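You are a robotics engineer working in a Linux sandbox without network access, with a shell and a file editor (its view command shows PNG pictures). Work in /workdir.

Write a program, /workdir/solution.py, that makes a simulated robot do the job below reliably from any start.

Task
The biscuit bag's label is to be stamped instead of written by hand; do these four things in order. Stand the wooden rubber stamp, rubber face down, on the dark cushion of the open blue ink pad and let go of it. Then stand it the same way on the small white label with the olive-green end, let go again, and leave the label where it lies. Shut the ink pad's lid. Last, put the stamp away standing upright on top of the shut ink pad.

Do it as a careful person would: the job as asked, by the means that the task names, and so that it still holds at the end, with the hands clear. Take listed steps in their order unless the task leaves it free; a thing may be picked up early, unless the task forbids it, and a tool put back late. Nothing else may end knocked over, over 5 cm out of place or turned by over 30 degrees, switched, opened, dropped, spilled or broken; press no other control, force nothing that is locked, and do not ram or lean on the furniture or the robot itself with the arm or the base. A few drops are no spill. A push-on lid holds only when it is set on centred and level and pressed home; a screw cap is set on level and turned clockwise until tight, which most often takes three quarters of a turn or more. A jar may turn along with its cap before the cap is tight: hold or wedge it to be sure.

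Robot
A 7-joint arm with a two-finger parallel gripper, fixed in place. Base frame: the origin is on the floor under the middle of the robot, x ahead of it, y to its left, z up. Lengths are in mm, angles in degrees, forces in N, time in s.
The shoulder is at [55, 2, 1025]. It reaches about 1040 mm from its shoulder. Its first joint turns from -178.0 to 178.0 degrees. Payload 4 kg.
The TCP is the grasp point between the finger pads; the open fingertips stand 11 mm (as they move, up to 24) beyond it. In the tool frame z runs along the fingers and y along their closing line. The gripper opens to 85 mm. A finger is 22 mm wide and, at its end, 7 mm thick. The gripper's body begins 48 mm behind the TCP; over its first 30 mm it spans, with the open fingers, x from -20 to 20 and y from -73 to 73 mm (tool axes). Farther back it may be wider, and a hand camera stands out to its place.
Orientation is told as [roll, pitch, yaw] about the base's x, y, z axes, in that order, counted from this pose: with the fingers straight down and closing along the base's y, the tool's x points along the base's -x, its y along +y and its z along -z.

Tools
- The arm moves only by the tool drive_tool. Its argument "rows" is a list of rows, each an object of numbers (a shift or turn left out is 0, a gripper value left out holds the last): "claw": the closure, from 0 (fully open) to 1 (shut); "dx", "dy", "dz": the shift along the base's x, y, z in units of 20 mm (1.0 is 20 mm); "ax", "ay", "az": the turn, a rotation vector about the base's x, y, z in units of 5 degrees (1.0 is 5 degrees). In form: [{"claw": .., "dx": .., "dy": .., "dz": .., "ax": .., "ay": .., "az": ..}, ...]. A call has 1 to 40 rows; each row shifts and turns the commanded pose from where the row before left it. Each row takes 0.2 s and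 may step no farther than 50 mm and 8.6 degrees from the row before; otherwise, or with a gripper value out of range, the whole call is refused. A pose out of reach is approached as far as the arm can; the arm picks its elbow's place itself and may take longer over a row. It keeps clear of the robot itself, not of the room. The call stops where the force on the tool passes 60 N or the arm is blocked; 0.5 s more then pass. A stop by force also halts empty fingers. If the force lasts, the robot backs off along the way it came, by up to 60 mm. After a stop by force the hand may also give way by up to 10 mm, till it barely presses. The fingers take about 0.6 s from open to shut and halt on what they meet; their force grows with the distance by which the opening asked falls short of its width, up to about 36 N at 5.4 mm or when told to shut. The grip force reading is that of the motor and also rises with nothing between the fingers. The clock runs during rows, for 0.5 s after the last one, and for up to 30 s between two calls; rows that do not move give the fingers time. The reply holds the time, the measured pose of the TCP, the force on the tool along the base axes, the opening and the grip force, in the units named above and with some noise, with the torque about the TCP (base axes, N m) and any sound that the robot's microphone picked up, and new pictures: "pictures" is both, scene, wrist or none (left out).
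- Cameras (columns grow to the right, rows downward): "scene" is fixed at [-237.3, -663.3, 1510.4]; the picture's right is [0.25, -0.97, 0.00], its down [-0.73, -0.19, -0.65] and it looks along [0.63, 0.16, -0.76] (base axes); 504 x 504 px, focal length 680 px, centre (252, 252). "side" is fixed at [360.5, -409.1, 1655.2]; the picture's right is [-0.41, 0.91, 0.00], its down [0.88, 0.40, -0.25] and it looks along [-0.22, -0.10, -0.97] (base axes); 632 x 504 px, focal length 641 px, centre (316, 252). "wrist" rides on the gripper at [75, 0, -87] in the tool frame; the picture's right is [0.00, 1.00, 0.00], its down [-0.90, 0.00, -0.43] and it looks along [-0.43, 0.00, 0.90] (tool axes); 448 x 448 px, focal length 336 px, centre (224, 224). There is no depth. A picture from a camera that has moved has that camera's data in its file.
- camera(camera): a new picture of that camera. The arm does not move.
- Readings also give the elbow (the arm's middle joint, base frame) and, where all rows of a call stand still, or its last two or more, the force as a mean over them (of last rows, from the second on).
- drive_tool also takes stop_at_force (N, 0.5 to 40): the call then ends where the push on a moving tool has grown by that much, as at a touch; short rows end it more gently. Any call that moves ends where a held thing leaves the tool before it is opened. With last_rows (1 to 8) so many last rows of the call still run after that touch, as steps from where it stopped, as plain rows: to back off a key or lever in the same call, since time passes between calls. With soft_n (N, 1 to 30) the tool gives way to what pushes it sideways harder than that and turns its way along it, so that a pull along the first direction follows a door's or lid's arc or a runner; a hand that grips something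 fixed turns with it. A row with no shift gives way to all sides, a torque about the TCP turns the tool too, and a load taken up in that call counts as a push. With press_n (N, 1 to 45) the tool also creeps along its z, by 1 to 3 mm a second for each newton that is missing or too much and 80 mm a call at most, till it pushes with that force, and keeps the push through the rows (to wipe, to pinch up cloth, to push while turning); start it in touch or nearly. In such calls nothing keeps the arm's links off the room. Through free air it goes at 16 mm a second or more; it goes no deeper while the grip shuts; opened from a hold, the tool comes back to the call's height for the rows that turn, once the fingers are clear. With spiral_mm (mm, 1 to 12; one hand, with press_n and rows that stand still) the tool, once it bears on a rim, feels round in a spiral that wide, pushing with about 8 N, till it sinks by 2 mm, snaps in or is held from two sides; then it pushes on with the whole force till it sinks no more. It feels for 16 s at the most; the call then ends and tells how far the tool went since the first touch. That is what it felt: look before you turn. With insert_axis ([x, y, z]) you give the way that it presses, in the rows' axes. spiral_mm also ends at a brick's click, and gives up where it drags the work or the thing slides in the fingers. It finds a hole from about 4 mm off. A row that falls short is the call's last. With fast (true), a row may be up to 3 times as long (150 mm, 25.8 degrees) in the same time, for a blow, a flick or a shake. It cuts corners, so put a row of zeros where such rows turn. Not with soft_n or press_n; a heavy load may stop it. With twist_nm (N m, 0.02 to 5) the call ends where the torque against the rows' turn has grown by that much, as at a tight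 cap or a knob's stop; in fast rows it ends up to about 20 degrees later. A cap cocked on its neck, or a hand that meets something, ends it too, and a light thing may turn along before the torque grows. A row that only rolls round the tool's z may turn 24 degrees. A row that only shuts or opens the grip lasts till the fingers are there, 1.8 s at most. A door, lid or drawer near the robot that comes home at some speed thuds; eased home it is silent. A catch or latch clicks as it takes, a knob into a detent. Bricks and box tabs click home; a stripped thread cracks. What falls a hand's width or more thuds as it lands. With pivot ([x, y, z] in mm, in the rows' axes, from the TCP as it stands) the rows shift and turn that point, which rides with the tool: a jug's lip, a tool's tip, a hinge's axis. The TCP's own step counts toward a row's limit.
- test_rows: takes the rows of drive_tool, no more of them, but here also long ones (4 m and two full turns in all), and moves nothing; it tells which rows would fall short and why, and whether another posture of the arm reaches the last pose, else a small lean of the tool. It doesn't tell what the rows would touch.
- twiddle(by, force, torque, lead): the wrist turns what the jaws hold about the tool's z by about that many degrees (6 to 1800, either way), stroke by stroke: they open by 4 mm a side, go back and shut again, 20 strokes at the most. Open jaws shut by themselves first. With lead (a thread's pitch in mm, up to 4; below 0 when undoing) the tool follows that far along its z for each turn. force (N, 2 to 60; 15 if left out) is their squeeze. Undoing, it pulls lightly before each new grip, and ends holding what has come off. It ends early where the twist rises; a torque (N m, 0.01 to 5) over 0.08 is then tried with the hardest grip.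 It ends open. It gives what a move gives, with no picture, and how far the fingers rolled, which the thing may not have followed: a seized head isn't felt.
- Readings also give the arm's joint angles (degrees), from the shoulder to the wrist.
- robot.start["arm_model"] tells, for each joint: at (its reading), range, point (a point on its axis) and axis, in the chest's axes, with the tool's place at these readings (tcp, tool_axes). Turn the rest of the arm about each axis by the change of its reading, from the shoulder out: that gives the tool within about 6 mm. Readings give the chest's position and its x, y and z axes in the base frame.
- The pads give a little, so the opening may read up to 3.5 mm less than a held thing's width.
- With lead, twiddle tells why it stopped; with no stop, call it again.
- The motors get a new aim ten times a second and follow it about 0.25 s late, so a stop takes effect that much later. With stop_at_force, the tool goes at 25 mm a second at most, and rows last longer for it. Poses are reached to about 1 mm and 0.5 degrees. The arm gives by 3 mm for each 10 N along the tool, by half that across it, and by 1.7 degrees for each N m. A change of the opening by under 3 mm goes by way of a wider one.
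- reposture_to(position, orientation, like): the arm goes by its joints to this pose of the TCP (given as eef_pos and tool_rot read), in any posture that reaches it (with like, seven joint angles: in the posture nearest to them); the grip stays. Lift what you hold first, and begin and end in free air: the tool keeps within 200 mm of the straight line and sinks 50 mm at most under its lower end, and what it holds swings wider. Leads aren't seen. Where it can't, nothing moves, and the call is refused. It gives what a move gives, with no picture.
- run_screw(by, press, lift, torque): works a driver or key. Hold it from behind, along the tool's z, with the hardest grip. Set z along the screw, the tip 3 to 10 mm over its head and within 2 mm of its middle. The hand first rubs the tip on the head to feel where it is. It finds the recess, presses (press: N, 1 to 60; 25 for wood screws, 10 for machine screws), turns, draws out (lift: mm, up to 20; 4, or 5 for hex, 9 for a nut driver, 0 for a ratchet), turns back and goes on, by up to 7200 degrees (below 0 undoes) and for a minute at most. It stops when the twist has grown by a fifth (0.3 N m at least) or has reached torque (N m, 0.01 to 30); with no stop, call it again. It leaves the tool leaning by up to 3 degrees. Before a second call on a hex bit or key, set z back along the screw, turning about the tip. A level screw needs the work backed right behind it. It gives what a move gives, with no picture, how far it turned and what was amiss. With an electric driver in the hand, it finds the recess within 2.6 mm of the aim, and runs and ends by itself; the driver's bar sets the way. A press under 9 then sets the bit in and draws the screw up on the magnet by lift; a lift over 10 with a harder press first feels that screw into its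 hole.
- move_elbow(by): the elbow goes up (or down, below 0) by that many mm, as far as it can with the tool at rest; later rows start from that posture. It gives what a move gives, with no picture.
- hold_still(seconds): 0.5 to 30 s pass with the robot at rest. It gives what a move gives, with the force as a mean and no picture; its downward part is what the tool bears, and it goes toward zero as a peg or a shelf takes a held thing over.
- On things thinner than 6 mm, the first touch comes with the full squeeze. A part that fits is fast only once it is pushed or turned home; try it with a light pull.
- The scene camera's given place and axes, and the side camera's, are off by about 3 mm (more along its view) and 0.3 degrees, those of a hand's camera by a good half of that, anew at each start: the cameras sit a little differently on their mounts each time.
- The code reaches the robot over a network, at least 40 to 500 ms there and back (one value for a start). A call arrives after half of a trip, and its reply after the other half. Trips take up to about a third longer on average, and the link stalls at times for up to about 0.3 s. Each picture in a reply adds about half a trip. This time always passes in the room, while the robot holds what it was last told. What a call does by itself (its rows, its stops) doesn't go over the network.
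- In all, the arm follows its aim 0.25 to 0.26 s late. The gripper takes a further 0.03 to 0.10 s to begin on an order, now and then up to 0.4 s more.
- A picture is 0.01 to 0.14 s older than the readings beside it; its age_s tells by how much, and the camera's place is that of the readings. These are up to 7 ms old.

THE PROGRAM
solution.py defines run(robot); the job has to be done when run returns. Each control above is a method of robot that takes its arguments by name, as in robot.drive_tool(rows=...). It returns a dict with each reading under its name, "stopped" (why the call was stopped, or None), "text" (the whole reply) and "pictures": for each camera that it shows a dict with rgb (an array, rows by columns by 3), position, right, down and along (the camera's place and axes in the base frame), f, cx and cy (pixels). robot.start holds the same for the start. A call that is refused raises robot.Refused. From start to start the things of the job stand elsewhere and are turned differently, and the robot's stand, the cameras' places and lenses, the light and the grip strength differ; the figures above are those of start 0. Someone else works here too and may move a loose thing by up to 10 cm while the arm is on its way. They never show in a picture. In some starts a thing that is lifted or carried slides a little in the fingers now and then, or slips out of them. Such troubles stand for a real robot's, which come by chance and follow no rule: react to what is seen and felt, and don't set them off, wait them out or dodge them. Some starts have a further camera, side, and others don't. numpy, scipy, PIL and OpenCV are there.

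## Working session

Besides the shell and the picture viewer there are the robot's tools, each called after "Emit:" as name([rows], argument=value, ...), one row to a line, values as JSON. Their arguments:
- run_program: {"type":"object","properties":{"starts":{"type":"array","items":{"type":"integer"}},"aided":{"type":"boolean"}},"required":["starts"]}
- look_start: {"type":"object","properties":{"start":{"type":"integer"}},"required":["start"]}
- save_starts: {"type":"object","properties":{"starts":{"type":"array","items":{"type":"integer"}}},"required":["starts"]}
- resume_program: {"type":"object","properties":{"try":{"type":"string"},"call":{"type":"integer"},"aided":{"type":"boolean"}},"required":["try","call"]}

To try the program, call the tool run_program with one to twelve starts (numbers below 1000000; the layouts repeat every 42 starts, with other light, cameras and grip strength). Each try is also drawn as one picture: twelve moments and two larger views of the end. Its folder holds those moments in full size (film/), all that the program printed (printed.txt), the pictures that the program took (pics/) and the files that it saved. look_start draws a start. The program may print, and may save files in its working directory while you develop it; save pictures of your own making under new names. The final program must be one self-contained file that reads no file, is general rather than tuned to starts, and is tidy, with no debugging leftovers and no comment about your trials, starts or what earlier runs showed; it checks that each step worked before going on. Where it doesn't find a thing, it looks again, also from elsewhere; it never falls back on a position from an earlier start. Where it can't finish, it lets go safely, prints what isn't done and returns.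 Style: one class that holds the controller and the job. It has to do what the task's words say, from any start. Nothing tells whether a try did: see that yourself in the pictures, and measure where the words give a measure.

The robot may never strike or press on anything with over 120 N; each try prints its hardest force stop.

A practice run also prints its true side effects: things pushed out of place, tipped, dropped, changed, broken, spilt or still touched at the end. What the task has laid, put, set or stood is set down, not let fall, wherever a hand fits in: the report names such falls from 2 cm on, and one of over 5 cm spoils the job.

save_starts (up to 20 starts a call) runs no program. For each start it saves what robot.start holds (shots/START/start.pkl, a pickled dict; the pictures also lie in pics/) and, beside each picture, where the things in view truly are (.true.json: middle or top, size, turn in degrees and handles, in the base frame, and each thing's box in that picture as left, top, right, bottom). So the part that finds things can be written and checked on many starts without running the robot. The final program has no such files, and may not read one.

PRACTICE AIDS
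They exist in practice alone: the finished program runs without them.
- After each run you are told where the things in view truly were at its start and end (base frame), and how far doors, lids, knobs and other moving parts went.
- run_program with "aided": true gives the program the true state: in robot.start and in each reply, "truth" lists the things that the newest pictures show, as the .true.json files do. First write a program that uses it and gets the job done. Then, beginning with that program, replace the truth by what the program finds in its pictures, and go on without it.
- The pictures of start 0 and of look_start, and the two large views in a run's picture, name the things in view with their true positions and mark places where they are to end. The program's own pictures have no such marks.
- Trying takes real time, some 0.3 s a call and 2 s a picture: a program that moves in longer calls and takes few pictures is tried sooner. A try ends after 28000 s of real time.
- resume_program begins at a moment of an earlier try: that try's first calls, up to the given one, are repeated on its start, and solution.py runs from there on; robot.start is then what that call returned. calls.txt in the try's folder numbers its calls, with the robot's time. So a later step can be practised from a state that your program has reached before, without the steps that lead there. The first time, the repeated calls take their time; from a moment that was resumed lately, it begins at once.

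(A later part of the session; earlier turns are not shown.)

View /tmp/m.png

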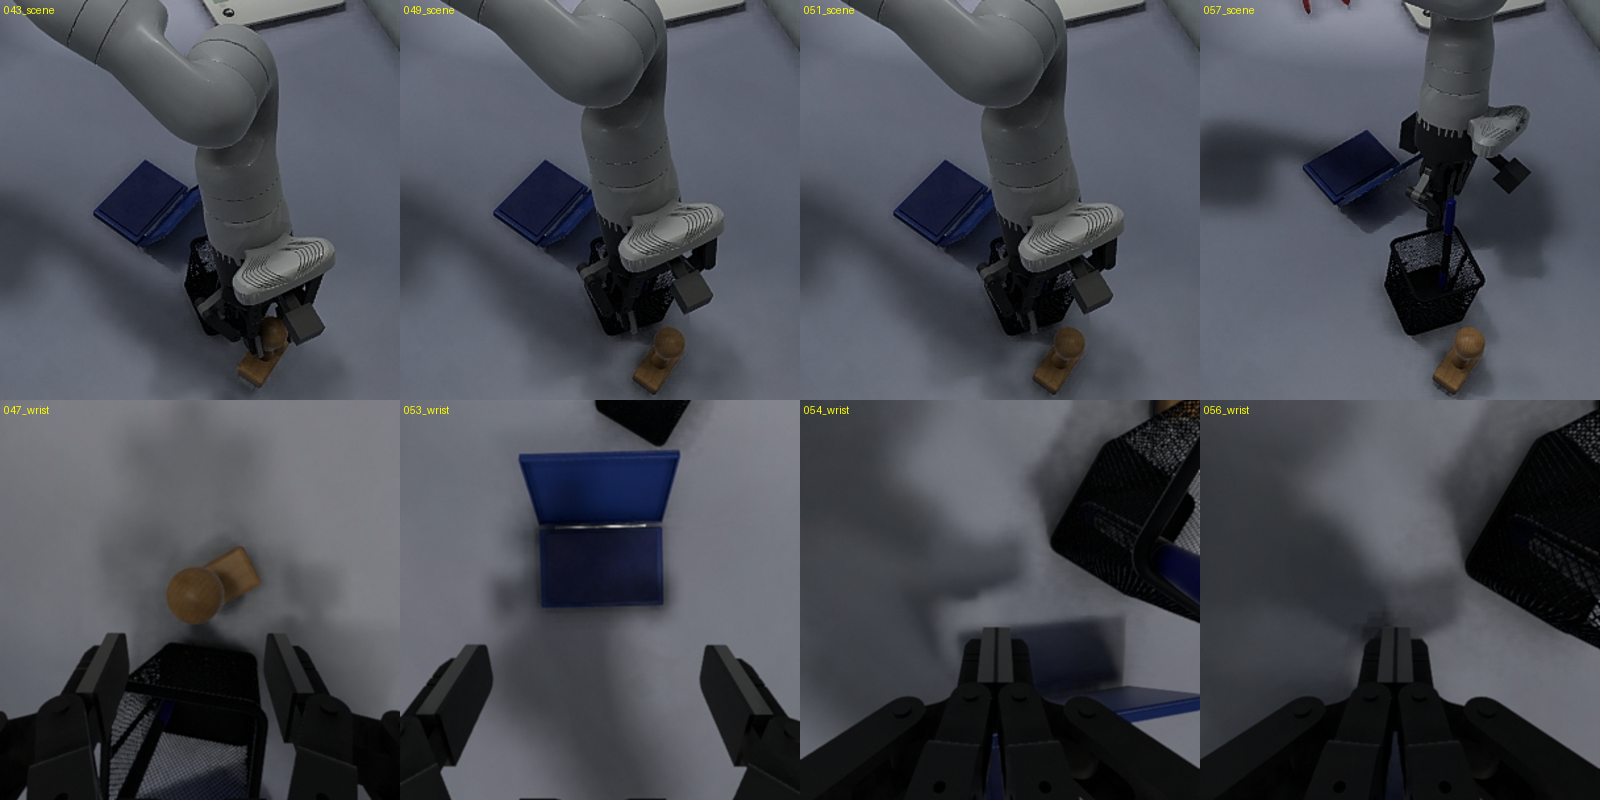

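Emit:
run_program(starts=[6300,6301,6302,6303,6304,6305,6306,6307,6308,6309,6310,6311])

```text
start 6300: the program ran to its end; ended at 167 s after 60 calls; force stops 0; side effects: none; picture: runs/038_start6300/film.png
truly, at the start (base frame, mm): rubber stamp middle [117.0, -543.0, 789.0], turned -92.0 degrees; ink pad middle [430.0, -583.0, 757.0], turned -22.0 degrees; sticky label middle [143.0, -717.0, 752.0], turned -125.0 degrees; ink pad lid middle [451.0, -530.0, 788.0], turned to 115.1 degrees (shut 0.0, open 180.0); backing paper middle [143.0, -717.0, 750.0], turned -125.0 degrees; blue marker pen middle [146.0, -839.0, 822.0], turned -102.0 degrees; mesh pen holder middle [108.0, -840.0, 796.0], turned -131.0 degrees
truly, at the end (base frame, mm): rubber stamp middle [428.0, -588.0, 805.0], turned -22.0 degrees; ink pad middle [429.0, -588.0, 757.0], turned -22.0 degrees; sticky label middle [143.0, -717.0, 752.0], turned -125.0 degrees; ink pad lid middle [429.0, -588.0, 765.0], turned to -0.0 degrees (shut 0.0, open 180.0); kitchen scale tare button middle [659.0, -533.0, 769.0], slid to -0.0 (shut 0.0, open 2.0); backing paper middle [143.0, -717.0, 750.0], turned -125.0 degrees; blue marker pen middle [146.0, -839.0, 822.0], turned -102.0 degrees; kitchen scale middle [760.0, -548.0, 759.0], turned -131.0 degrees; blue marker cap middle [135.0, -850.0, 768.0], turned -102.0 degrees; mesh pen holder middle [108.0, -840.0, 796.0], turned -131.0 degrees; tongs middle [690.0, -300.0, 765.0], turned -129.0 degrees
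truly, parts that move: ink pad lid turns from 0 (shut) to 180 (open) degrees: 115.1 at the start, -0 to 115.2 on the way, -0 at the end; kitchen scale tare button slides from 0 (shut) to 2 (open) mm: -0 at the start, -0 to -0 on the way, -0 at the end
Done: find the ink pad, the label and the stamp.
Done: stand the stamp on the cushion.
Done: stand the stamp on the label.
Done: shut the lid.
Done: stand the stamp on the shut ink pad.

start 6301: the program ran to its end; ended at 190 s after 62 calls; force stops 0; side effects: none; picture: runs/038_start6301/film.png
truly, at the start (base frame, mm): rubber stamp middle [60.0, -482.0, 789.0], turned -26.0 degrees; ink pad middle [384.0, -805.0, 757.0], turned -42.0 degrees; sticky label middle [63.0, -706.0, 752.0], turned 76.0 degrees; ink pad lid middle [422.0, -763.0, 788.0], turned to 115.1 degrees (shut 0.0, open 180.0); backing paper middle [63.0, -706.0, 750.0], turned 76.0 degrees; blue marker pen middle [207.0, -778.0, 822.0], turned -102.0 degrees; mesh pen holder middle [168.0, -779.0, 796.0], turned -131.0 degrees
truly, at the end (base frame, mm): rubber stamp middle [385.0, -810.0, 805.0], turned -39.0 degrees; ink pad middle [383.0, -807.0, 757.0], turned -42.0 degrees; sticky label middle [63.0, -706.0, 752.0], turned 76.0 degrees; ink pad lid middle [383.0, -807.0, 765.0], turned to -0.0 degrees (shut 0.0, open 180.0); blue marker pen middle [207.0, -778.0, 822.0], turned -102.0 degrees; mesh pen holder middle [168.0, -779.0, 796.0], turned -131.0 degrees; kitchen scale tare button middle [624.0, -568.0, 769.0], slid to -0.0 (shut 0.0, open 2.0); kitchen scale middle [725.0, -583.0, 759.0], turned -131.0 degrees
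truly, parts that move: ink pad lid turns from 0 (shut) to 180 (open) degrees: 115.1 at the start, -0 to 115.2 on the way, -0 at the end; kitchen scale tare button slides from 0 (shut) to 2 (open) mm: -0 at the start, -0 to -0 on the way, -0 at the end
Done: find the ink pad, the label and the stamp.
Done: stand the stamp on the cushion.
Done: stand the stamp on the label.
Done: shut the lid.
Done: stand the stamp on the shut ink pad.

start 6302: the program ran to its end; ended at 199 s after 65 calls; force stops 0; side effects: none; picture: runs/038_start6302/film.png
truly, at the start (base frame, mm): rubber stamp middle [42.0, -477.0, 789.0], turned -121.0 degrees; ink pad middle [341.0, -538.0, 757.0], turned -73.0 degrees; sticky label middle [-5.0, -725.0, 752.0], turned -171.0 degrees; ink pad lid middle [397.0, -521.0, 788.0], turned to 115.1 degrees (shut 0.0, open 180.0); tongs middle [619.0, -300.0, 765.0], turned -129.0 degrees; pillow biscuit middle [730.0, -348.0, 759.0], turned -20.0 degrees; pillow biscuit middle [748.0, -331.0, 759.0], turned -72.0 degrees; pillow biscuit middle [764.0, -308.0, 759.0], turned -46.0 degrees; pillow biscuit middle [747.0, -366.0, 759.0], turned -52.0 degrees; pillow biscuit middle [781.0, -292.0, 759.0], turned -15.0 degrees; pillow biscuit middle [765.0, -345.0, 759.0], turned -10.0 degrees; pillow biscuit dish middle [774.0, -336.0, 764.0], turned -130.0 degrees; pillow biscuit middle [781.0, -328.0, 759.0], turned -13.0 degrees; pillow biscuit middle [798.0, -308.0, 759.0], turned -87.0 degrees; kitchen scale tare button middle [588.0, -533.0, 769.0], slid to -0.0 (shut 0.0, open 2.0); pillow biscuit middle [770.0, -384.0, 759.0], turned -85.0 degrees
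truly, at the end (base frame, mm): rubber stamp middle [312.0, -584.0, 805.0], turned -64.0 degrees; ink pad middle [312.0, -582.0, 757.0], turned -64.0 degrees; sticky label middle [-5.0, -725.0, 752.0], turned -171.0 degrees; ink pad lid middle [312.0, -582.0, 765.0], turned to -0.0 degrees (shut 0.0, open 180.0); blue marker pen middle [190.0, -725.0, 822.0], turned -102.0 degrees; mesh pen holder middle [151.0, -725.0, 796.0], turned -131.0 degrees; kitchen scale tare button middle [588.0, -533.0, 769.0], slid to -0.0 (shut 0.0, open 2.0); backing paper middle [-5.0, -725.0, 750.0], turned -171.0 degrees; kitchen scale middle [689.0, -548.0, 759.0], turned -131.0 degrees
truly, parts that move: ink pad lid turns from 0 (shut) to 180 (open) degrees: 115.1 at the start, -0 to 115.7 on the way, -0 at the end; kitchen scale tare button slides from 0 (shut) to 2 (open) mm: -0 at the start, -0 to -0 on the way, -0 at the end
Done: find the ink pad, the label and the stamp.
Done: stand the stamp on the cushion.
Done: stand the stamp on the label.
Done: shut the lid.
Done: stand the stamp on the shut ink pad.

start 6303: the program ran to its end; ended at 170 s after 58 calls; force stops 0; side effects: none; picture: runs/038_start6303/film.png
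truly, at the start (base frame, mm): rubber stamp middle [469.0, -374.0, 789.0], turned 94.0 degrees; ink pad middle [390.0, -224.0, 757.0], turned -103.0 degrees; sticky label middle [494.0, -563.0, 752.0], turned 67.0 degrees; ink pad lid middle [446.0, -237.0, 788.0], turned to 115.1 degrees (shut 0.0, open 180.0); tongs middle [650.0, 226.0, 765.0], turned -84.0 degrees; kitchen scale tare button middle [793.0, 39.0, 769.0], slid to -0.0 (shut 0.0, open 2.0); kitchen scale middle [875.0, 100.0, 759.0], turned -86.0 degrees; pillow biscuit middle [763.0, 295.0, 759.0], turned -27.0 degrees
truly, at the end (base frame, mm): rubber stamp middle [386.0, -225.0, 805.0], turned 79.0 degrees; ink pad middle [389.0, -223.0, 757.0], turned -103.0 degrees; sticky label middle [494.0, -563.0, 752.0], turned 67.0 degrees; ink pad lid middle [389.0, -223.0, 765.0], turned to -0.0 degrees (shut 0.0, open 180.0); backing paper middle [494.0, -563.0, 750.0], turned 67.0 degrees; blue marker pen middle [646.0, -546.0, 822.0], turned -57.0 degrees
truly, parts that move: ink pad lid turns from 0 (shut) to 180 (open) degrees: 115.1 at the start, -0 to 115.2 on the way, -0 at the end; kitchen scale tare button slides from 0 (shut) to 2 (open) mm: -0 at the start, -0 to -0 on the way, -0 at the end
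Done: find the ink pad, the label and the stamp.
Done: stand the stamp on the cushion.
Done: stand the stamp on the label.
Done: shut the lid.
Done: stand the stamp on the shut ink pad.

start 6304: the program ran to its end; ended at 169 s after 60 calls; force stops 0; side effects: none; picture: runs/038_start6304/film.png
truly, at the start (base frame, mm): rubber stamp middle [62.0, -466.0, 789.0], turned -65.0 degrees; ink pad middle [238.0, -432.0, 757.0], turned -52.0 degrees; sticky label middle [15.0, -644.0, 752.0], turned 21.0 degrees; ink pad lid middle [283.0, -396.0, 788.0], turned to 115.1 degrees (shut 0.0, open 180.0); blue marker pen middle [103.0, -741.0, 822.0], turned -102.0 degrees; backing paper middle [15.0, -644.0, 750.0], turned 21.0 degrees; mesh pen holder middle [64.0, -742.0, 796.0], turned -131.0 degrees
truly, at the end (base frame, mm): rubber stamp middle [238.0, -432.0, 805.0], turned -62.0 degrees; ink pad middle [237.0, -433.0, 757.0], turned -52.0 degrees; ink pad lid middle [237.0, -433.0, 765.0], turned to -0.0 degrees (shut 0.0, open 180.0); blue marker pen middle [103.0, -741.0, 822.0], turned -102.0 degrees; mesh pen holder middle [64.0, -742.0, 796.0], turned -131.0 degrees; kitchen scale tare button middle [553.0, -498.0, 769.0], slid to -0.0 (shut 0.0, open 2.0)
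truly, parts that move: ink pad lid turns from 0 (shut) to 180 (open) degrees: 115.1 at the start, -0 to 115.2 on the way, -0 at the end; kitchen scale tare button slides from 0 (shut) to 2 (open) mm: -0 at the start, -0 to -0 on the way, -0 at the end
Done: find the ink pad, the label and the stamp.
Done: stand the stamp on the cushion.
Done: stand the stamp on the label.
Done: shut the lid.
Done: stand the stamp on the shut ink pad.

start 6305: the program ran to its end; ended at 172 s after 60 calls; force stops 0; side effects: none; picture: runs/038_start6305/film.png
truly, at the start (base frame, mm): rubber stamp middle [70.0, -541.0, 789.0], turned 83.0 degrees; ink pad middle [367.0, -566.0, 757.0], turned 100.0 degrees; sticky label middle [46.0, -688.0, 752.0], turned -133.0 degrees; ink pad lid middle [311.0, -576.0, 788.0], turned to 115.1 degrees (shut 0.0, open 180.0); kitchen scale tare button middle [589.0, -533.0, 769.0], slid to -0.0 (shut 0.0, open 2.0); tongs middle [619.0, -300.0, 765.0], turned -129.0 degrees; kitchen scale middle [690.0, -548.0, 759.0], turned -131.0 degrees; pillow biscuit middle [731.0, -348.0, 759.0], turned -20.0 degrees; pillow biscuit middle [747.0, -366.0, 759.0], turned -52.0 degrees; pillow biscuit middle [748.0, -331.0, 759.0], turned -72.0 degrees; pillow biscuit middle [765.0, -344.0, 759.0], turned -10.0 degrees; pillow biscuit middle [771.0, -384.0, 759.0], turned -85.0 degrees; pillow biscuit dish middle [774.0, -336.0, 764.0], turned -130.0 degrees
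truly, at the end (base frame, mm): rubber stamp middle [372.0, -565.0, 805.0], turned 100.0 degrees; ink pad middle [372.0, -566.0, 757.0], turned 100.0 degrees; sticky label middle [46.0, -688.0, 752.0], turned -133.0 degrees; ink pad lid middle [372.0, -566.0, 765.0], turned to -0.0 degrees (shut 0.0, open 180.0); kitchen scale tare button middle [589.0, -533.0, 769.0], slid to -0.0 (shut 0.0, open 2.0); blue marker pen middle [89.0, -825.0, 822.0], turned -102.0 degrees; backing paper middle [46.0, -688.0, 750.0], turned -133.0 degrees; kitchen scale middle [690.0, -548.0, 759.0], turned -131.0 degrees; blue marker cap middle [78.0, -836.0, 768.0], turned -102.0 degrees; mesh pen holder middle [51.0, -826.0, 796.0], turned -131.0 degrees; tongs middle [619.0, -300.0, 765.0], turned -129.0 degrees
truly, parts that move: ink pad lid turns from 0 (shut) to 180 (open) degrees: 115.1 at the start, -0 to 115.2 on the way, -0 at the end; kitchen scale tare button slides from 0 (shut) to 2 (open) mm: -0 at the start, -0 to -0 on the way, -0 at the end
Done: find the ink pad, the label and the stamp.
Done: stand the stamp on the cushion.
Done: stand the stamp on the label.
Done: shut the lid.
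Done: stand the stamp on the shut ink pad.

start 6306: the program ran to its end; ended at 173 s after 60 calls; force stops 0; side effects: none; picture: runs/038_start6306/film.png
truly, at the start (base frame, mm): rubber stamp middle [21.0, -473.0, 789.0], turned -168.0 degrees; ink pad middle [89.0, -554.0, 757.0], turned 136.0 degrees; sticky label middle [51.0, -718.0, 752.0], turned 22.0 degrees; ink pad lid middle [49.0, -595.0, 788.0], turned to 115.1 degrees (shut 0.0, open 180.0); blue marker pen middle [154.0, -761.0, 822.0], turned -102.0 degrees; mesh pen holder middle [115.0, -762.0, 796.0], turned -131.0 degrees; backing paper middle [51.0, -718.0, 750.0], turned 22.0 degrees; blue marker cap middle [142.0, -772.0, 768.0], turned -102.0 degrees; kitchen scale tare button middle [588.0, -533.0, 769.0], slid to -0.0 (shut 0.0, open 2.0)
truly, at the end (base frame, mm): rubber stamp middle [93.0, -549.0, 805.0], turned 125.0 degrees; ink pad middle [90.0, -553.0, 757.0], turned 135.0 degrees; sticky label middle [51.0, -718.0, 752.0], turned 21.0 degrees; ink pad lid middle [90.0, -553.0, 765.0], turned to -0.0 degrees (shut 0.0, open 180.0); blue marker pen middle [154.0, -761.0, 822.0], turned -102.0 degrees; backing paper middle [51.0, -718.0, 750.0], turned 21.0 degrees; mesh pen holder middle [115.0, -762.0, 796.0], turned -131.0 degrees; blue marker cap middle [142.0, -772.0, 768.0], turned -102.0 degrees; pillow biscuit middle [-191.0, -840.0, 755.0], turned -114.0 degrees; pillow biscuit middle [-173.0, -866.0, 767.0], turned -22.0 degrees; chocolate tart middle [-161.0, -873.0, 756.0], turned -117.0 degrees; pillow biscuit middle [-182.0, -857.0, 755.0], turned -29.0 degrees; pillow biscuit middle [-189.0, -871.0, 755.0], turned -18.0 degrees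; pillow biscuit middle [-192.0, -877.0, 765.0], turned -13.0 degrees; pillow biscuit middle [-148.0, -908.0, 755.0], turned -97.0 degrees; pillow biscuit middle [-165.0, -902.0, 755.0], turned -47.0 degrees
truly, parts that move: ink pad lid turns from 0 (shut) to 180 (open) degrees: 115.1 at the start, -0 to 115.2 on the way, -0 at the end; kitchen scale tare button slides from 0 (shut) to 2 (open) mm: -0 at the start, -0 to -0 on the way, -0 at the end
Done: find the ink pad, the label and the stamp.
Done: stand the stamp on the cushion.
Done: stand the stamp on the label.
Done: shut the lid.
Done: stand the stamp on the shut ink pad.

start 6307: the program ran to its end; ended at 177 s after 60 calls; force stops 0; side effects: none; picture: runs/038_start6307/film.png
truly, at the start (base frame, mm): rubber stamp middle [423.0, -333.0, 789.0], turned -85.0 degrees; ink pad middle [573.0, -262.0, 757.0], turned -19.0 degrees; sticky label middle [461.0, -509.0, 752.0], turned 97.0 degrees; ink pad lid middle [592.0, -208.0, 788.0], turned to 115.1 degrees (shut 0.0, open 180.0); backing paper middle [461.0, -509.0, 750.0], turned 97.0 degrees
truly, at the end (base frame, mm): rubber stamp middle [574.0, -265.0, 805.0], turned -19.0 degrees; ink pad middle [573.0, -264.0, 757.0], turned -19.0 degrees; sticky label middle [461.0, -509.0, 752.0], turned 97.0 degrees; ink pad lid middle [573.0, -264.0, 765.0], turned to -0.0 degrees (shut 0.0, open 180.0); blue marker pen middle [596.0, -552.0, 822.0], turned -57.0 degrees; backing paper middle [461.0, -509.0, 750.0], turned 97.0 degrees; mesh pen holder middle [570.0, -580.0, 796.0], turned -86.0 degrees; blue marker cap middle [596.0, -568.0, 768.0], turned -57.0 degrees
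truly, parts that move: ink pad lid turns from 0 (shut) to 180 (open) degrees: 115.1 at the start, -0 to 115.2 on the way, -0 at the end; kitchen scale tare button slides from 0 (shut) to 2 (open) mm: -0 at the start, -0 to -0 on the way, -0 at the end
Done: find the ink pad, the label and the stamp.
Done: stand the stamp on the cushion.
Done: stand the stamp on the label.
Done: shut the lid.
Done: stand the stamp on the shut ink pad.

start 6308: the program ran to its end; ended at 226 s after 77 calls; force stops 0; side effects: none; picture: runs/038_start6308/film.png
truly, at the start (base frame, mm): rubber stamp middle [64.0, -524.0, 789.0], turned 158.0 degrees; ink pad middle [251.0, -403.0, 757.0], turned 2.0 degrees; sticky label middle [-8.0, -735.0, 752.0], turned 164.0 degrees; ink pad lid middle [249.0, -346.0, 788.0], turned to 115.1 degrees (shut 0.0, open 180.0); blue marker pen middle [152.0, -763.0, 822.0], turned -102.0 degrees
truly, at the end (base frame, mm): rubber stamp middle [251.0, -402.0, 805.0], turned -179.0 degrees; ink pad middle [251.0, -404.0, 757.0], turned 1.0 degrees; sticky label middle [-8.0, -735.0, 752.0], turned 164.0 degrees; ink pad lid middle [251.0, -404.0, 765.0], turned to -0.0 degrees (shut 0.0, open 180.0); blue marker pen middle [152.0, -763.0, 822.0], turned -102.0 degrees; mesh pen holder middle [113.0, -764.0, 796.0], turned -131.0 degrees; blue marker cap middle [141.0, -774.0, 768.0], turned -102.0 degrees; backing paper middle [-8.0, -735.0, 750.0], turned 164.0 degrees
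truly, parts that move: ink pad lid turns from 0 (shut) to 180 (open) degrees: 115.1 at the start, -0 to 115.2 on the way, -0 at the end
Done: find the ink pad, the label and the stamp.
The stamp has left the fingers.
Done: stand the stamp on the cushion.
Done: stand the stamp on the label.
Done: shut the lid.
Done: stand the stamp on the shut ink pad.

start 6309: the program ran to its end; ended at 168 s after 63 calls; force stops 0; side effects: none; picture: runs/038_start6309/film.png
truly, at the start (base frame, mm): rubber stamp middle [142.0, -586.0, 789.0], turned 33.0 degrees; ink pad middle [273.0, -706.0, 757.0], turned -47.0 degrees; sticky label middle [170.0, -846.0, 752.0], turned 78.0 degrees; ink pad lid middle [316.0, -667.0, 788.0], turned to 115.1 degrees (shut 0.0, open 180.0)
truly, at the end (base frame, mm): rubber stamp middle [272.0, -707.0, 805.0], turned -47.0 degrees; ink pad middle [272.0, -707.0, 757.0], turned -47.0 degrees; sticky label middle [170.0, -846.0, 752.0], turned 78.0 degrees; ink pad lid middle [272.0, -707.0, 765.0], turned to -0.0 degrees (shut 0.0, open 180.0); backing paper middle [170.0, -846.0, 750.0], turned 78.0 degrees; blue marker pen middle [105.0, -880.0, 822.0], turned -102.0 degrees; mesh pen holder middle [67.0, -881.0, 796.0], turned -131.0 degrees; blue marker cap middle [94.0, -891.0, 768.0], turned -102.0 degrees
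truly, parts that move: ink pad lid turns from 0 (shut) to 180 (open) degrees: 115.1 at the start, -0 to 115.2 on the way, -0 at the end
Done: find the ink pad, the label and the stamp.
Done: stand the stamp on the cushion.
Done: stand the stamp on the label.
Done: shut the lid.
Done: stand the stamp on the shut ink pad.

start 6310: the program ran to its end; ended at 196 s after 60 calls; force stops 0; side effects: none; picture: runs/038_start6310/film.png
truly, at the start (base frame, mm): rubber stamp middle [381.0, -356.0, 789.0], turned 64.0 degrees; ink pad middle [659.0, -108.0, 757.0], turned 66.0 degrees; sticky label middle [499.0, -584.0, 752.0], turned -152.0 degrees; ink pad lid middle [607.0, -84.0, 788.0], turned to 115.1 degrees (shut 0.0, open 180.0); blue marker pen middle [646.0, -519.0, 822.0], turned -57.0 degrees; backing paper middle [499.0, -584.0, 750.0], turned -152.0 degrees; mesh pen holder middle [620.0, -546.0, 796.0], turned -86.0 degrees; blue marker cap middle [646.0, -534.0, 768.0], turned -57.0 degrees; pillow biscuit middle [459.0, -729.0, 755.0], turned -69.0 degrees; pillow biscuit middle [490.0, -734.0, 767.0], turned 23.0 degrees; pillow biscuit middle [477.0, -735.0, 755.0], turned 16.0 degrees; chocolate tart middle [503.0, -732.0, 756.0], turned -72.0 degrees; pillow biscuit middle [482.0, -750.0, 755.0], turned 27.0 degrees; pillow biscuit middle [484.0, -756.0, 765.0], turned 32.0 degrees
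truly, at the end (base frame, mm): rubber stamp middle [660.0, -108.0, 805.0], turned 66.0 degrees; ink pad middle [661.0, -109.0, 757.0], turned 65.0 degrees; sticky label middle [499.0, -584.0, 752.0], turned -152.0 degrees; ink pad lid middle [661.0, -109.0, 765.0], turned to -0.0 degrees (shut 0.0, open 180.0); kitchen scale tare button middle [793.0, 39.0, 769.0], slid to -0.0 (shut 0.0, open 2.0); kitchen scale middle [875.0, 100.0, 759.0], turned -86.0 degrees; tongs middle [650.0, 225.0, 765.0], turned -84.0 degrees; blue marker pen middle [646.0, -519.0, 822.0], turned -57.0 degrees
truly, parts that move: ink pad lid turns from 0 (shut) to 180 (open) degrees: 115.1 at the start, -0 to 115.2 on the way, -0 at the end; kitchen scale tare button slides from 0 (shut) to 2 (open) mm: -0 at the start, -0 to -0 on the way, -0 at the end
Done: find the ink pad, the label and the stamp.
Done: stand the stamp on the cushion.
Done: stand the stamp on the label.
Done: shut the lid.
Done: stand the stamp on the shut ink pad.

start 6311: the program ran to its end; ended at 180 s after 61 calls; force stops 0; side effects: none; picture: runs/038_start6311/film.png
truly, at the start (base frame, mm): rubber stamp middle [30.0, -447.0, 789.0], turned 114.0 degrees; ink pad middle [342.0, -549.0, 757.0], turned -29.0 degrees; sticky label middle [7.0, -711.0, 752.0], turned 104.0 degrees; ink pad lid middle [369.0, -499.0, 788.0], turned to 115.1 degrees (shut 0.0, open 180.0); backing paper middle [7.0, -711.0, 750.0], turned 104.0 degrees; blue marker pen middle [156.0, -758.0, 822.0], turned -102.0 degrees; mesh pen holder middle [118.0, -759.0, 796.0], turned -131.0 degrees
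truly, at the end (base frame, mm): rubber stamp middle [338.0, -553.0, 805.0], turned 153.0 degrees; ink pad middle [341.0, -552.0, 757.0], turned -28.0 degrees; sticky label middle [7.0, -711.0, 752.0], turned 104.0 degrees; ink pad lid middle [341.0, -552.0, 765.0], turned to -0.0 degrees (shut 0.0, open 180.0); blue marker pen middle [156.0, -758.0, 822.0], turned -102.0 degrees; mesh pen holder middle [118.0, -759.0, 796.0], turned -131.0 degrees; tongs middle [619.0, -300.0, 765.0], turned -129.0 degrees
truly, parts that move: ink pad lid turns from 0 (shut) to 180 (open) degrees: 115.1 at the start, -0 to 115.2 on the way, -0 at the end
Done: find the ink pad, the label and the stamp.
Done: stand the stamp on the cushion.
Done: stand the stamp on the label.
Done: shut the lid.
Done: stand the stamp on the shut ink pad.
```

Emit:
run_program(starts=[8424,8425,8426,8428,8429,8430,8431])

```text
start 8424: the program ran to its end; ended at 249 s after 86 calls; force stops 0; side effects: none; picture: runs/039_start8424/film.png
truly, at the start (base frame, mm): rubber stamp middle [23.0, -488.0, 789.0], turned -49.0 degrees; ink pad middle [207.0, -317.0, 757.0], turned 152.0 degrees; sticky label middle [46.0, -627.0, 752.0], turned 21.0 degrees; ink pad lid middle [180.0, -367.0, 788.0], turned to 115.1 degrees (shut 0.0, open 180.0); backing paper middle [46.0, -627.0, 750.0], turned 21.0 degrees; blue marker pen middle [120.0, -723.0, 822.0], turned -102.0 degrees; mesh pen holder middle [82.0, -724.0, 796.0], turned -131.0 degrees; blue marker cap middle [109.0, -734.0, 768.0], turned -102.0 degrees; pillow biscuit middle [-226.0, -805.0, 755.0], turned -114.0 degrees; pillow biscuit middle [-208.0, -831.0, 767.0], turned -22.0 degrees; pillow biscuit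 middle [-217.0, -822.0, 755.0], turned -29.0 degrees; chocolate tart middle [-196.0, -838.0, 756.0], turned -117.0 degrees
truly, at the end (base frame, mm): rubber stamp middle [207.0, -315.0, 805.0], turned -18.0 degrees; ink pad middle [208.0, -315.0, 757.0], turned 151.0 degrees; sticky label middle [46.0, -627.0, 752.0], turned 21.0 degrees; ink pad lid middle [208.0, -315.0, 765.0], turned to -0.0 degrees (shut 0.0, open 180.0); backing paper middle [46.0, -627.0, 750.0], turned 21.0 degrees
truly, parts that move: ink pad lid turns from 0 (shut) to 180 (open) degrees: 115.1 at the start, -0 to 115.3 on the way, -0 at the end
Done: find the ink pad, the label and the stamp.
Done: stand the stamp on the cushion.
The stamp has left the fingers.
Done: stand the stamp on the label.
Done: shut the lid.
Done: stand the stamp on the shut ink pad.

start 8425: the program ran to its end; ended at 137 s after 57 calls; force stops 0; side effects: none; picture: runs/039_start8425/film.png
truly, at the start (base frame, mm): rubber stamp middle [71.0, -516.0, 789.0], turned 54.0 degrees; ink pad middle [203.0, -456.0, 757.0], turned 69.0 degrees; sticky label middle [122.0, -634.0, 752.0], turned -12.0 degrees; ink pad lid middle [149.0, -436.0, 788.0], turned to 115.1 degrees (shut 0.0, open 180.0); backing paper middle [122.0, -634.0, 750.0], turned -12.0 degrees; blue marker pen middle [123.0, -791.0, 822.0], turned -102.0 degrees
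truly, at the end (base frame, mm): rubber stamp middle [202.0, -457.0, 805.0], turned -121.0 degrees; ink pad middle [205.0, -457.0, 757.0], turned 70.0 degrees; sticky label middle [122.0, -634.0, 752.0], turned -12.0 degrees; ink pad lid middle [205.0, -457.0, 765.0], turned to -0.0 degrees (shut 0.0, open 180.0); backing paper middle [122.0, -634.0, 750.0], turned -12.0 degrees; blue marker pen middle [123.0, -791.0, 822.0], turned -102.0 degrees; mesh pen holder middle [85.0, -792.0, 796.0], turned -131.0 degrees
truly, parts that move: ink pad lid turns from 0 (shut) to 180 (open) degrees: 115.1 at the start, -0 to 115.2 on the way, -0 at the end; kitchen scale tare button slides from 0 (shut) to 2 (open) mm: -0 at the start, -0 to -0 on the way, -0 at the end
Done: find the ink pad, the label and the stamp.
Done: stand the stamp on the cushion.
Done: stand the stamp on the label.
Done: shut the lid.
Done: stand the stamp on the shut ink pad.

start 8426: the program ran to its end; ended at 177 s after 60 calls; force stops 0; side effects: none; picture: runs/039_start8426/film.png
truly, at the start (base frame, mm): rubber stamp middle [400.0, -421.0, 789.0], turned -51.0 degrees; ink pad middle [455.0, -257.0, 757.0], turned 135.0 degrees; sticky label middle [489.0, -647.0, 752.0], turned -9.0 degrees; ink pad lid middle [414.0, -298.0, 788.0], turned to 115.1 degrees (shut 0.0, open 180.0); kitchen scale tare button middle [743.0, -11.0, 769.0], slid to -0.0 (shut 0.0, open 2.0); tongs middle [600.0, 175.0, 765.0], turned -84.0 degrees
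truly, at the end (base frame, mm): rubber stamp middle [460.0, -256.0, 805.0], turned -57.0 degrees; ink pad middle [458.0, -255.0, 757.0], turned 135.0 degrees; sticky label middle [489.0, -647.0, 752.0], turned -9.0 degrees; ink pad lid middle [458.0, -255.0, 765.0], turned to -0.0 degrees (shut 0.0, open 180.0); blue marker pen middle [596.0, -578.0, 822.0], turned -57.0 degrees; mesh pen holder middle [570.0, -606.0, 796.0], turned -86.0 degrees; blue marker cap middle [596.0, -594.0, 768.0], turned -57.0 degrees; backing paper middle [489.0, -647.0, 750.0], turned -9.0 degrees
truly, parts that move: ink pad lid turns from 0 (shut) to 180 (open) degrees: 115.1 at the start, -0 to 115.2 on the way, -0 at the end; kitchen scale tare button slides from 0 (shut) to 2 (open) mm: -0 at the start, -0 to -0 on the way, -0 at the end
Done: find the ink pad, the label and the stamp.
Done: stand the stamp on the cushion.
Done: stand the stamp on the label.
Done: shut the lid.
Done: stand the stamp on the shut ink pad.

start 8428: the program ran to its end; ended at 198 s after 60 calls; force stops 0; side effects: none; picture: runs/039_start8428/film.png
truly, at the start (base frame, mm): rubber stamp middle [412.0, -440.0, 789.0], turned -39.0 degrees; ink pad middle [709.0, -242.0, 757.0], turned 66.0 degrees; sticky label middle [575.0, -609.0, 752.0], turned 15.0 degrees; ink pad lid middle [657.0, -218.0, 788.0], turned to 115.1 degrees (shut 0.0, open 180.0)
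truly, at the end (base frame, mm): rubber stamp middle [712.0, -241.0, 805.0], turned 63.0 degrees; ink pad middle [714.0, -244.0, 757.0], turned 65.0 degrees; sticky label middle [575.0, -609.0, 752.0], turned 15.0 degrees; ink pad lid middle [714.0, -244.0, 765.0], turned to -0.0 degrees (shut 0.0, open 180.0); blue marker pen middle [696.0, -495.0, 822.0], turned -57.0 degrees; mesh pen holder middle [670.0, -523.0, 796.0], turned -86.0 degrees; blue marker cap middle [696.0, -511.0, 768.0], turned -57.0 degrees; kitchen scale middle [925.0, 50.0, 759.0], turned -86.0 degrees
truly, parts that move: ink pad lid turns from 0 (shut) to 180 (open) degrees: 115.1 at the start, -0 to 115.2 on the way, -0 at the end
Done: find the ink pad, the label and the stamp.
Done: stand the stamp on the cushion.
Done: stand the stamp on the label.
Done: shut the lid.
Done: stand the stamp on the shut ink pad.

start 8429: the program ran to its end; ended at 177 s after 62 calls; force stops 0; side effects: none; picture: runs/039_start8429/film.png
truly, at the start (base frame, mm): rubber stamp middle [536.0, -329.0, 789.0], turned 19.0 degrees; ink pad middle [837.0, -298.0, 757.0], turned -33.0 degrees; sticky label middle [566.0, -447.0, 752.0], turned 124.0 degrees; ink pad lid middle [868.0, -249.0, 788.0], turned to 115.1 degrees (shut 0.0, open 180.0); backing paper middle [566.0, -447.0, 750.0], turned 124.0 degrees; blue marker pen middle [696.0, -452.0, 822.0], turned -57.0 degrees; mesh pen holder middle [670.0, -479.0, 796.0], turned -86.0 degrees; blue marker cap middle [696.0, -467.0, 768.0], turned -57.0 degrees
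truly, at the end (base frame, mm): rubber stamp middle [835.0, -300.0, 805.0], turned -44.0 degrees; ink pad middle [836.0, -300.0, 757.0], turned -32.0 degrees; sticky label middle [566.0, -447.0, 752.0], turned 124.0 degrees; ink pad lid middle [836.0, -300.0, 765.0], turned to -0.0 degrees (shut 0.0, open 180.0); blue marker pen middle [696.0, -452.0, 822.0], turned -57.0 degrees; blue marker cap middle [696.0, -467.0, 768.0], turned -57.0 degrees; mesh pen holder middle [670.0, -479.0, 796.0], turned -86.0 degrees; backing paper middle [566.0, -447.0, 750.0], turned 124.0 degrees; kitchen scale tare button middle [843.0, 39.0, 769.0], slid to -0.0 (shut 0.0, open 2.0)
truly, parts that move: ink pad lid turns from 0 (shut) to 180 (open) degrees: 115.1 at the start, -0 to 115.2 on the way, -0 at the end; kitchen scale tare button slides from 0 (shut) to 2 (open) mm: -0 at the start, -0 to -0 on the way, -0 at the end
Done: find the ink pad, the label and the stamp.
Done: stand the stamp on the cushion.
Done: stand the stamp on the label.
Done: shut the lid.
Done: stand the stamp on the shut ink pad.

start 8430: the program ran to its end; ended at 190 s after 60 calls; force stops 0; side effects: none; picture: runs/039_start8430/film.png
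truly, at the start (base frame, mm): rubber stamp middle [380.0, -397.0, 789.0], turned 20.0 degrees; ink pad middle [567.0, -242.0, 757.0], turned 120.0 degrees; sticky label middle [449.0, -566.0, 752.0], turned -174.0 degrees; ink pad lid middle [518.0, -271.0, 788.0], turned to 115.1 degrees (shut 0.0, open 180.0); backing paper middle [449.0, -566.0, 750.0], turned -174.0 degrees; blue marker pen middle [596.0, -606.0, 822.0], turned -57.0 degrees; mesh pen holder middle [570.0, -634.0, 796.0], turned -86.0 degrees; pillow biscuit middle [409.0, -779.0, 755.0], turned -69.0 degrees; pillow biscuit middle [440.0, -784.0, 767.0], turned 23.0 degrees; pillow biscuit middle [427.0, -785.0, 755.0], turned 16.0 degrees; chocolate tart middle [453.0, -782.0, 756.0], turned -72.0 degrees; pillow biscuit middle [434.0, -806.0, 765.0], turned 32.0 degrees
truly, at the end (base frame, mm): rubber stamp middle [572.0, -236.0, 805.0], turned 120.0 degrees; ink pad middle [573.0, -239.0, 757.0], turned 120.0 degrees; sticky label middle [449.0, -566.0, 752.0], turned -174.0 degrees; ink pad lid middle [573.0, -239.0, 765.0], turned to -0.0 degrees (shut 0.0, open 180.0); blue marker pen middle [596.0, -606.0, 822.0], turned -57.0 degrees; backing paper middle [449.0, -566.0, 750.0], turned -174.0 degrees; mesh pen holder middle [570.0, -634.0, 796.0], turned -86.0 degrees
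truly, parts that move: ink pad lid turns from 0 (shut) to 180 (open) degrees: 115.1 at the start, -0 to 115.2 on the way, -0 at the end
Done: find the ink pad, the label and the stamp.
Done: stand the stamp on the cushion.
Done: stand the stamp on the label.
Done: shut the lid.
Done: stand the stamp on the shut ink pad.

start 8431: the program ran to its end; ended at 171 s after 60 calls; force stops 0; side effects: none; picture: runs/039_start8431/film.png
truly, at the start (base frame, mm): rubber stamp middle [5.0, -622.0, 789.0], turned 149.0 degrees; ink pad middle [263.0, -661.0, 757.0], turned 11.0 degrees; sticky label middle [10.0, -793.0, 752.0], turned 36.0 degrees; ink pad lid middle [252.0, -604.0, 788.0], turned to 115.1 degrees (shut 0.0, open 180.0); tongs middle [619.0, -371.0, 765.0], turned -129.0 degrees; kitchen scale tare button middle [589.0, -604.0, 769.0], slid to -0.0 (shut 0.0, open 2.0)
truly, at the end (base frame, mm): rubber stamp middle [263.0, -665.0, 805.0], turned -170.0 degrees; ink pad middle [264.0, -665.0, 757.0], turned 11.0 degrees; sticky label middle [10.0, -793.0, 752.0], turned 36.0 degrees; ink pad lid middle [264.0, -665.0, 765.0], turned to -0.0 degrees (shut 0.0, open 180.0); kitchen scale tare button middle [589.0, -604.0, 769.0], slid to -0.0 (shut 0.0, open 2.0); blue marker pen middle [87.0, -899.0, 822.0], turned -102.0 degrees; backing paper middle [10.0, -793.0, 750.0], turned 36.0 degrees; blue marker cap middle [75.0, -910.0, 768.0], turned -102.0 degrees; mesh pen holder middle [48.0, -899.0, 796.0], turned -131.0 degrees; kitchen scale middle [690.0, -619.0, 759.0], turned -131.0 degrees; tongs middle [619.0, -371.0, 765.0], turned -129.0 degrees
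truly, parts that move: ink pad lid turns from 0 (shut) to 180 (open) degrees: 115.1 at the start, -0 to 115.2 on the way, -0 at the end; kitchen scale tare button slides from 0 (shut) to 2 (open) mm: -0 at the start, -0 to -0 on the way, -0 at the end
Done: find the ink pad, the label and the stamp.
Done: stand the stamp on the cushion.
Done: stand the stamp on the label.
Done: shut the lid.
Done: stand the stamp on the shut ink pad.
```

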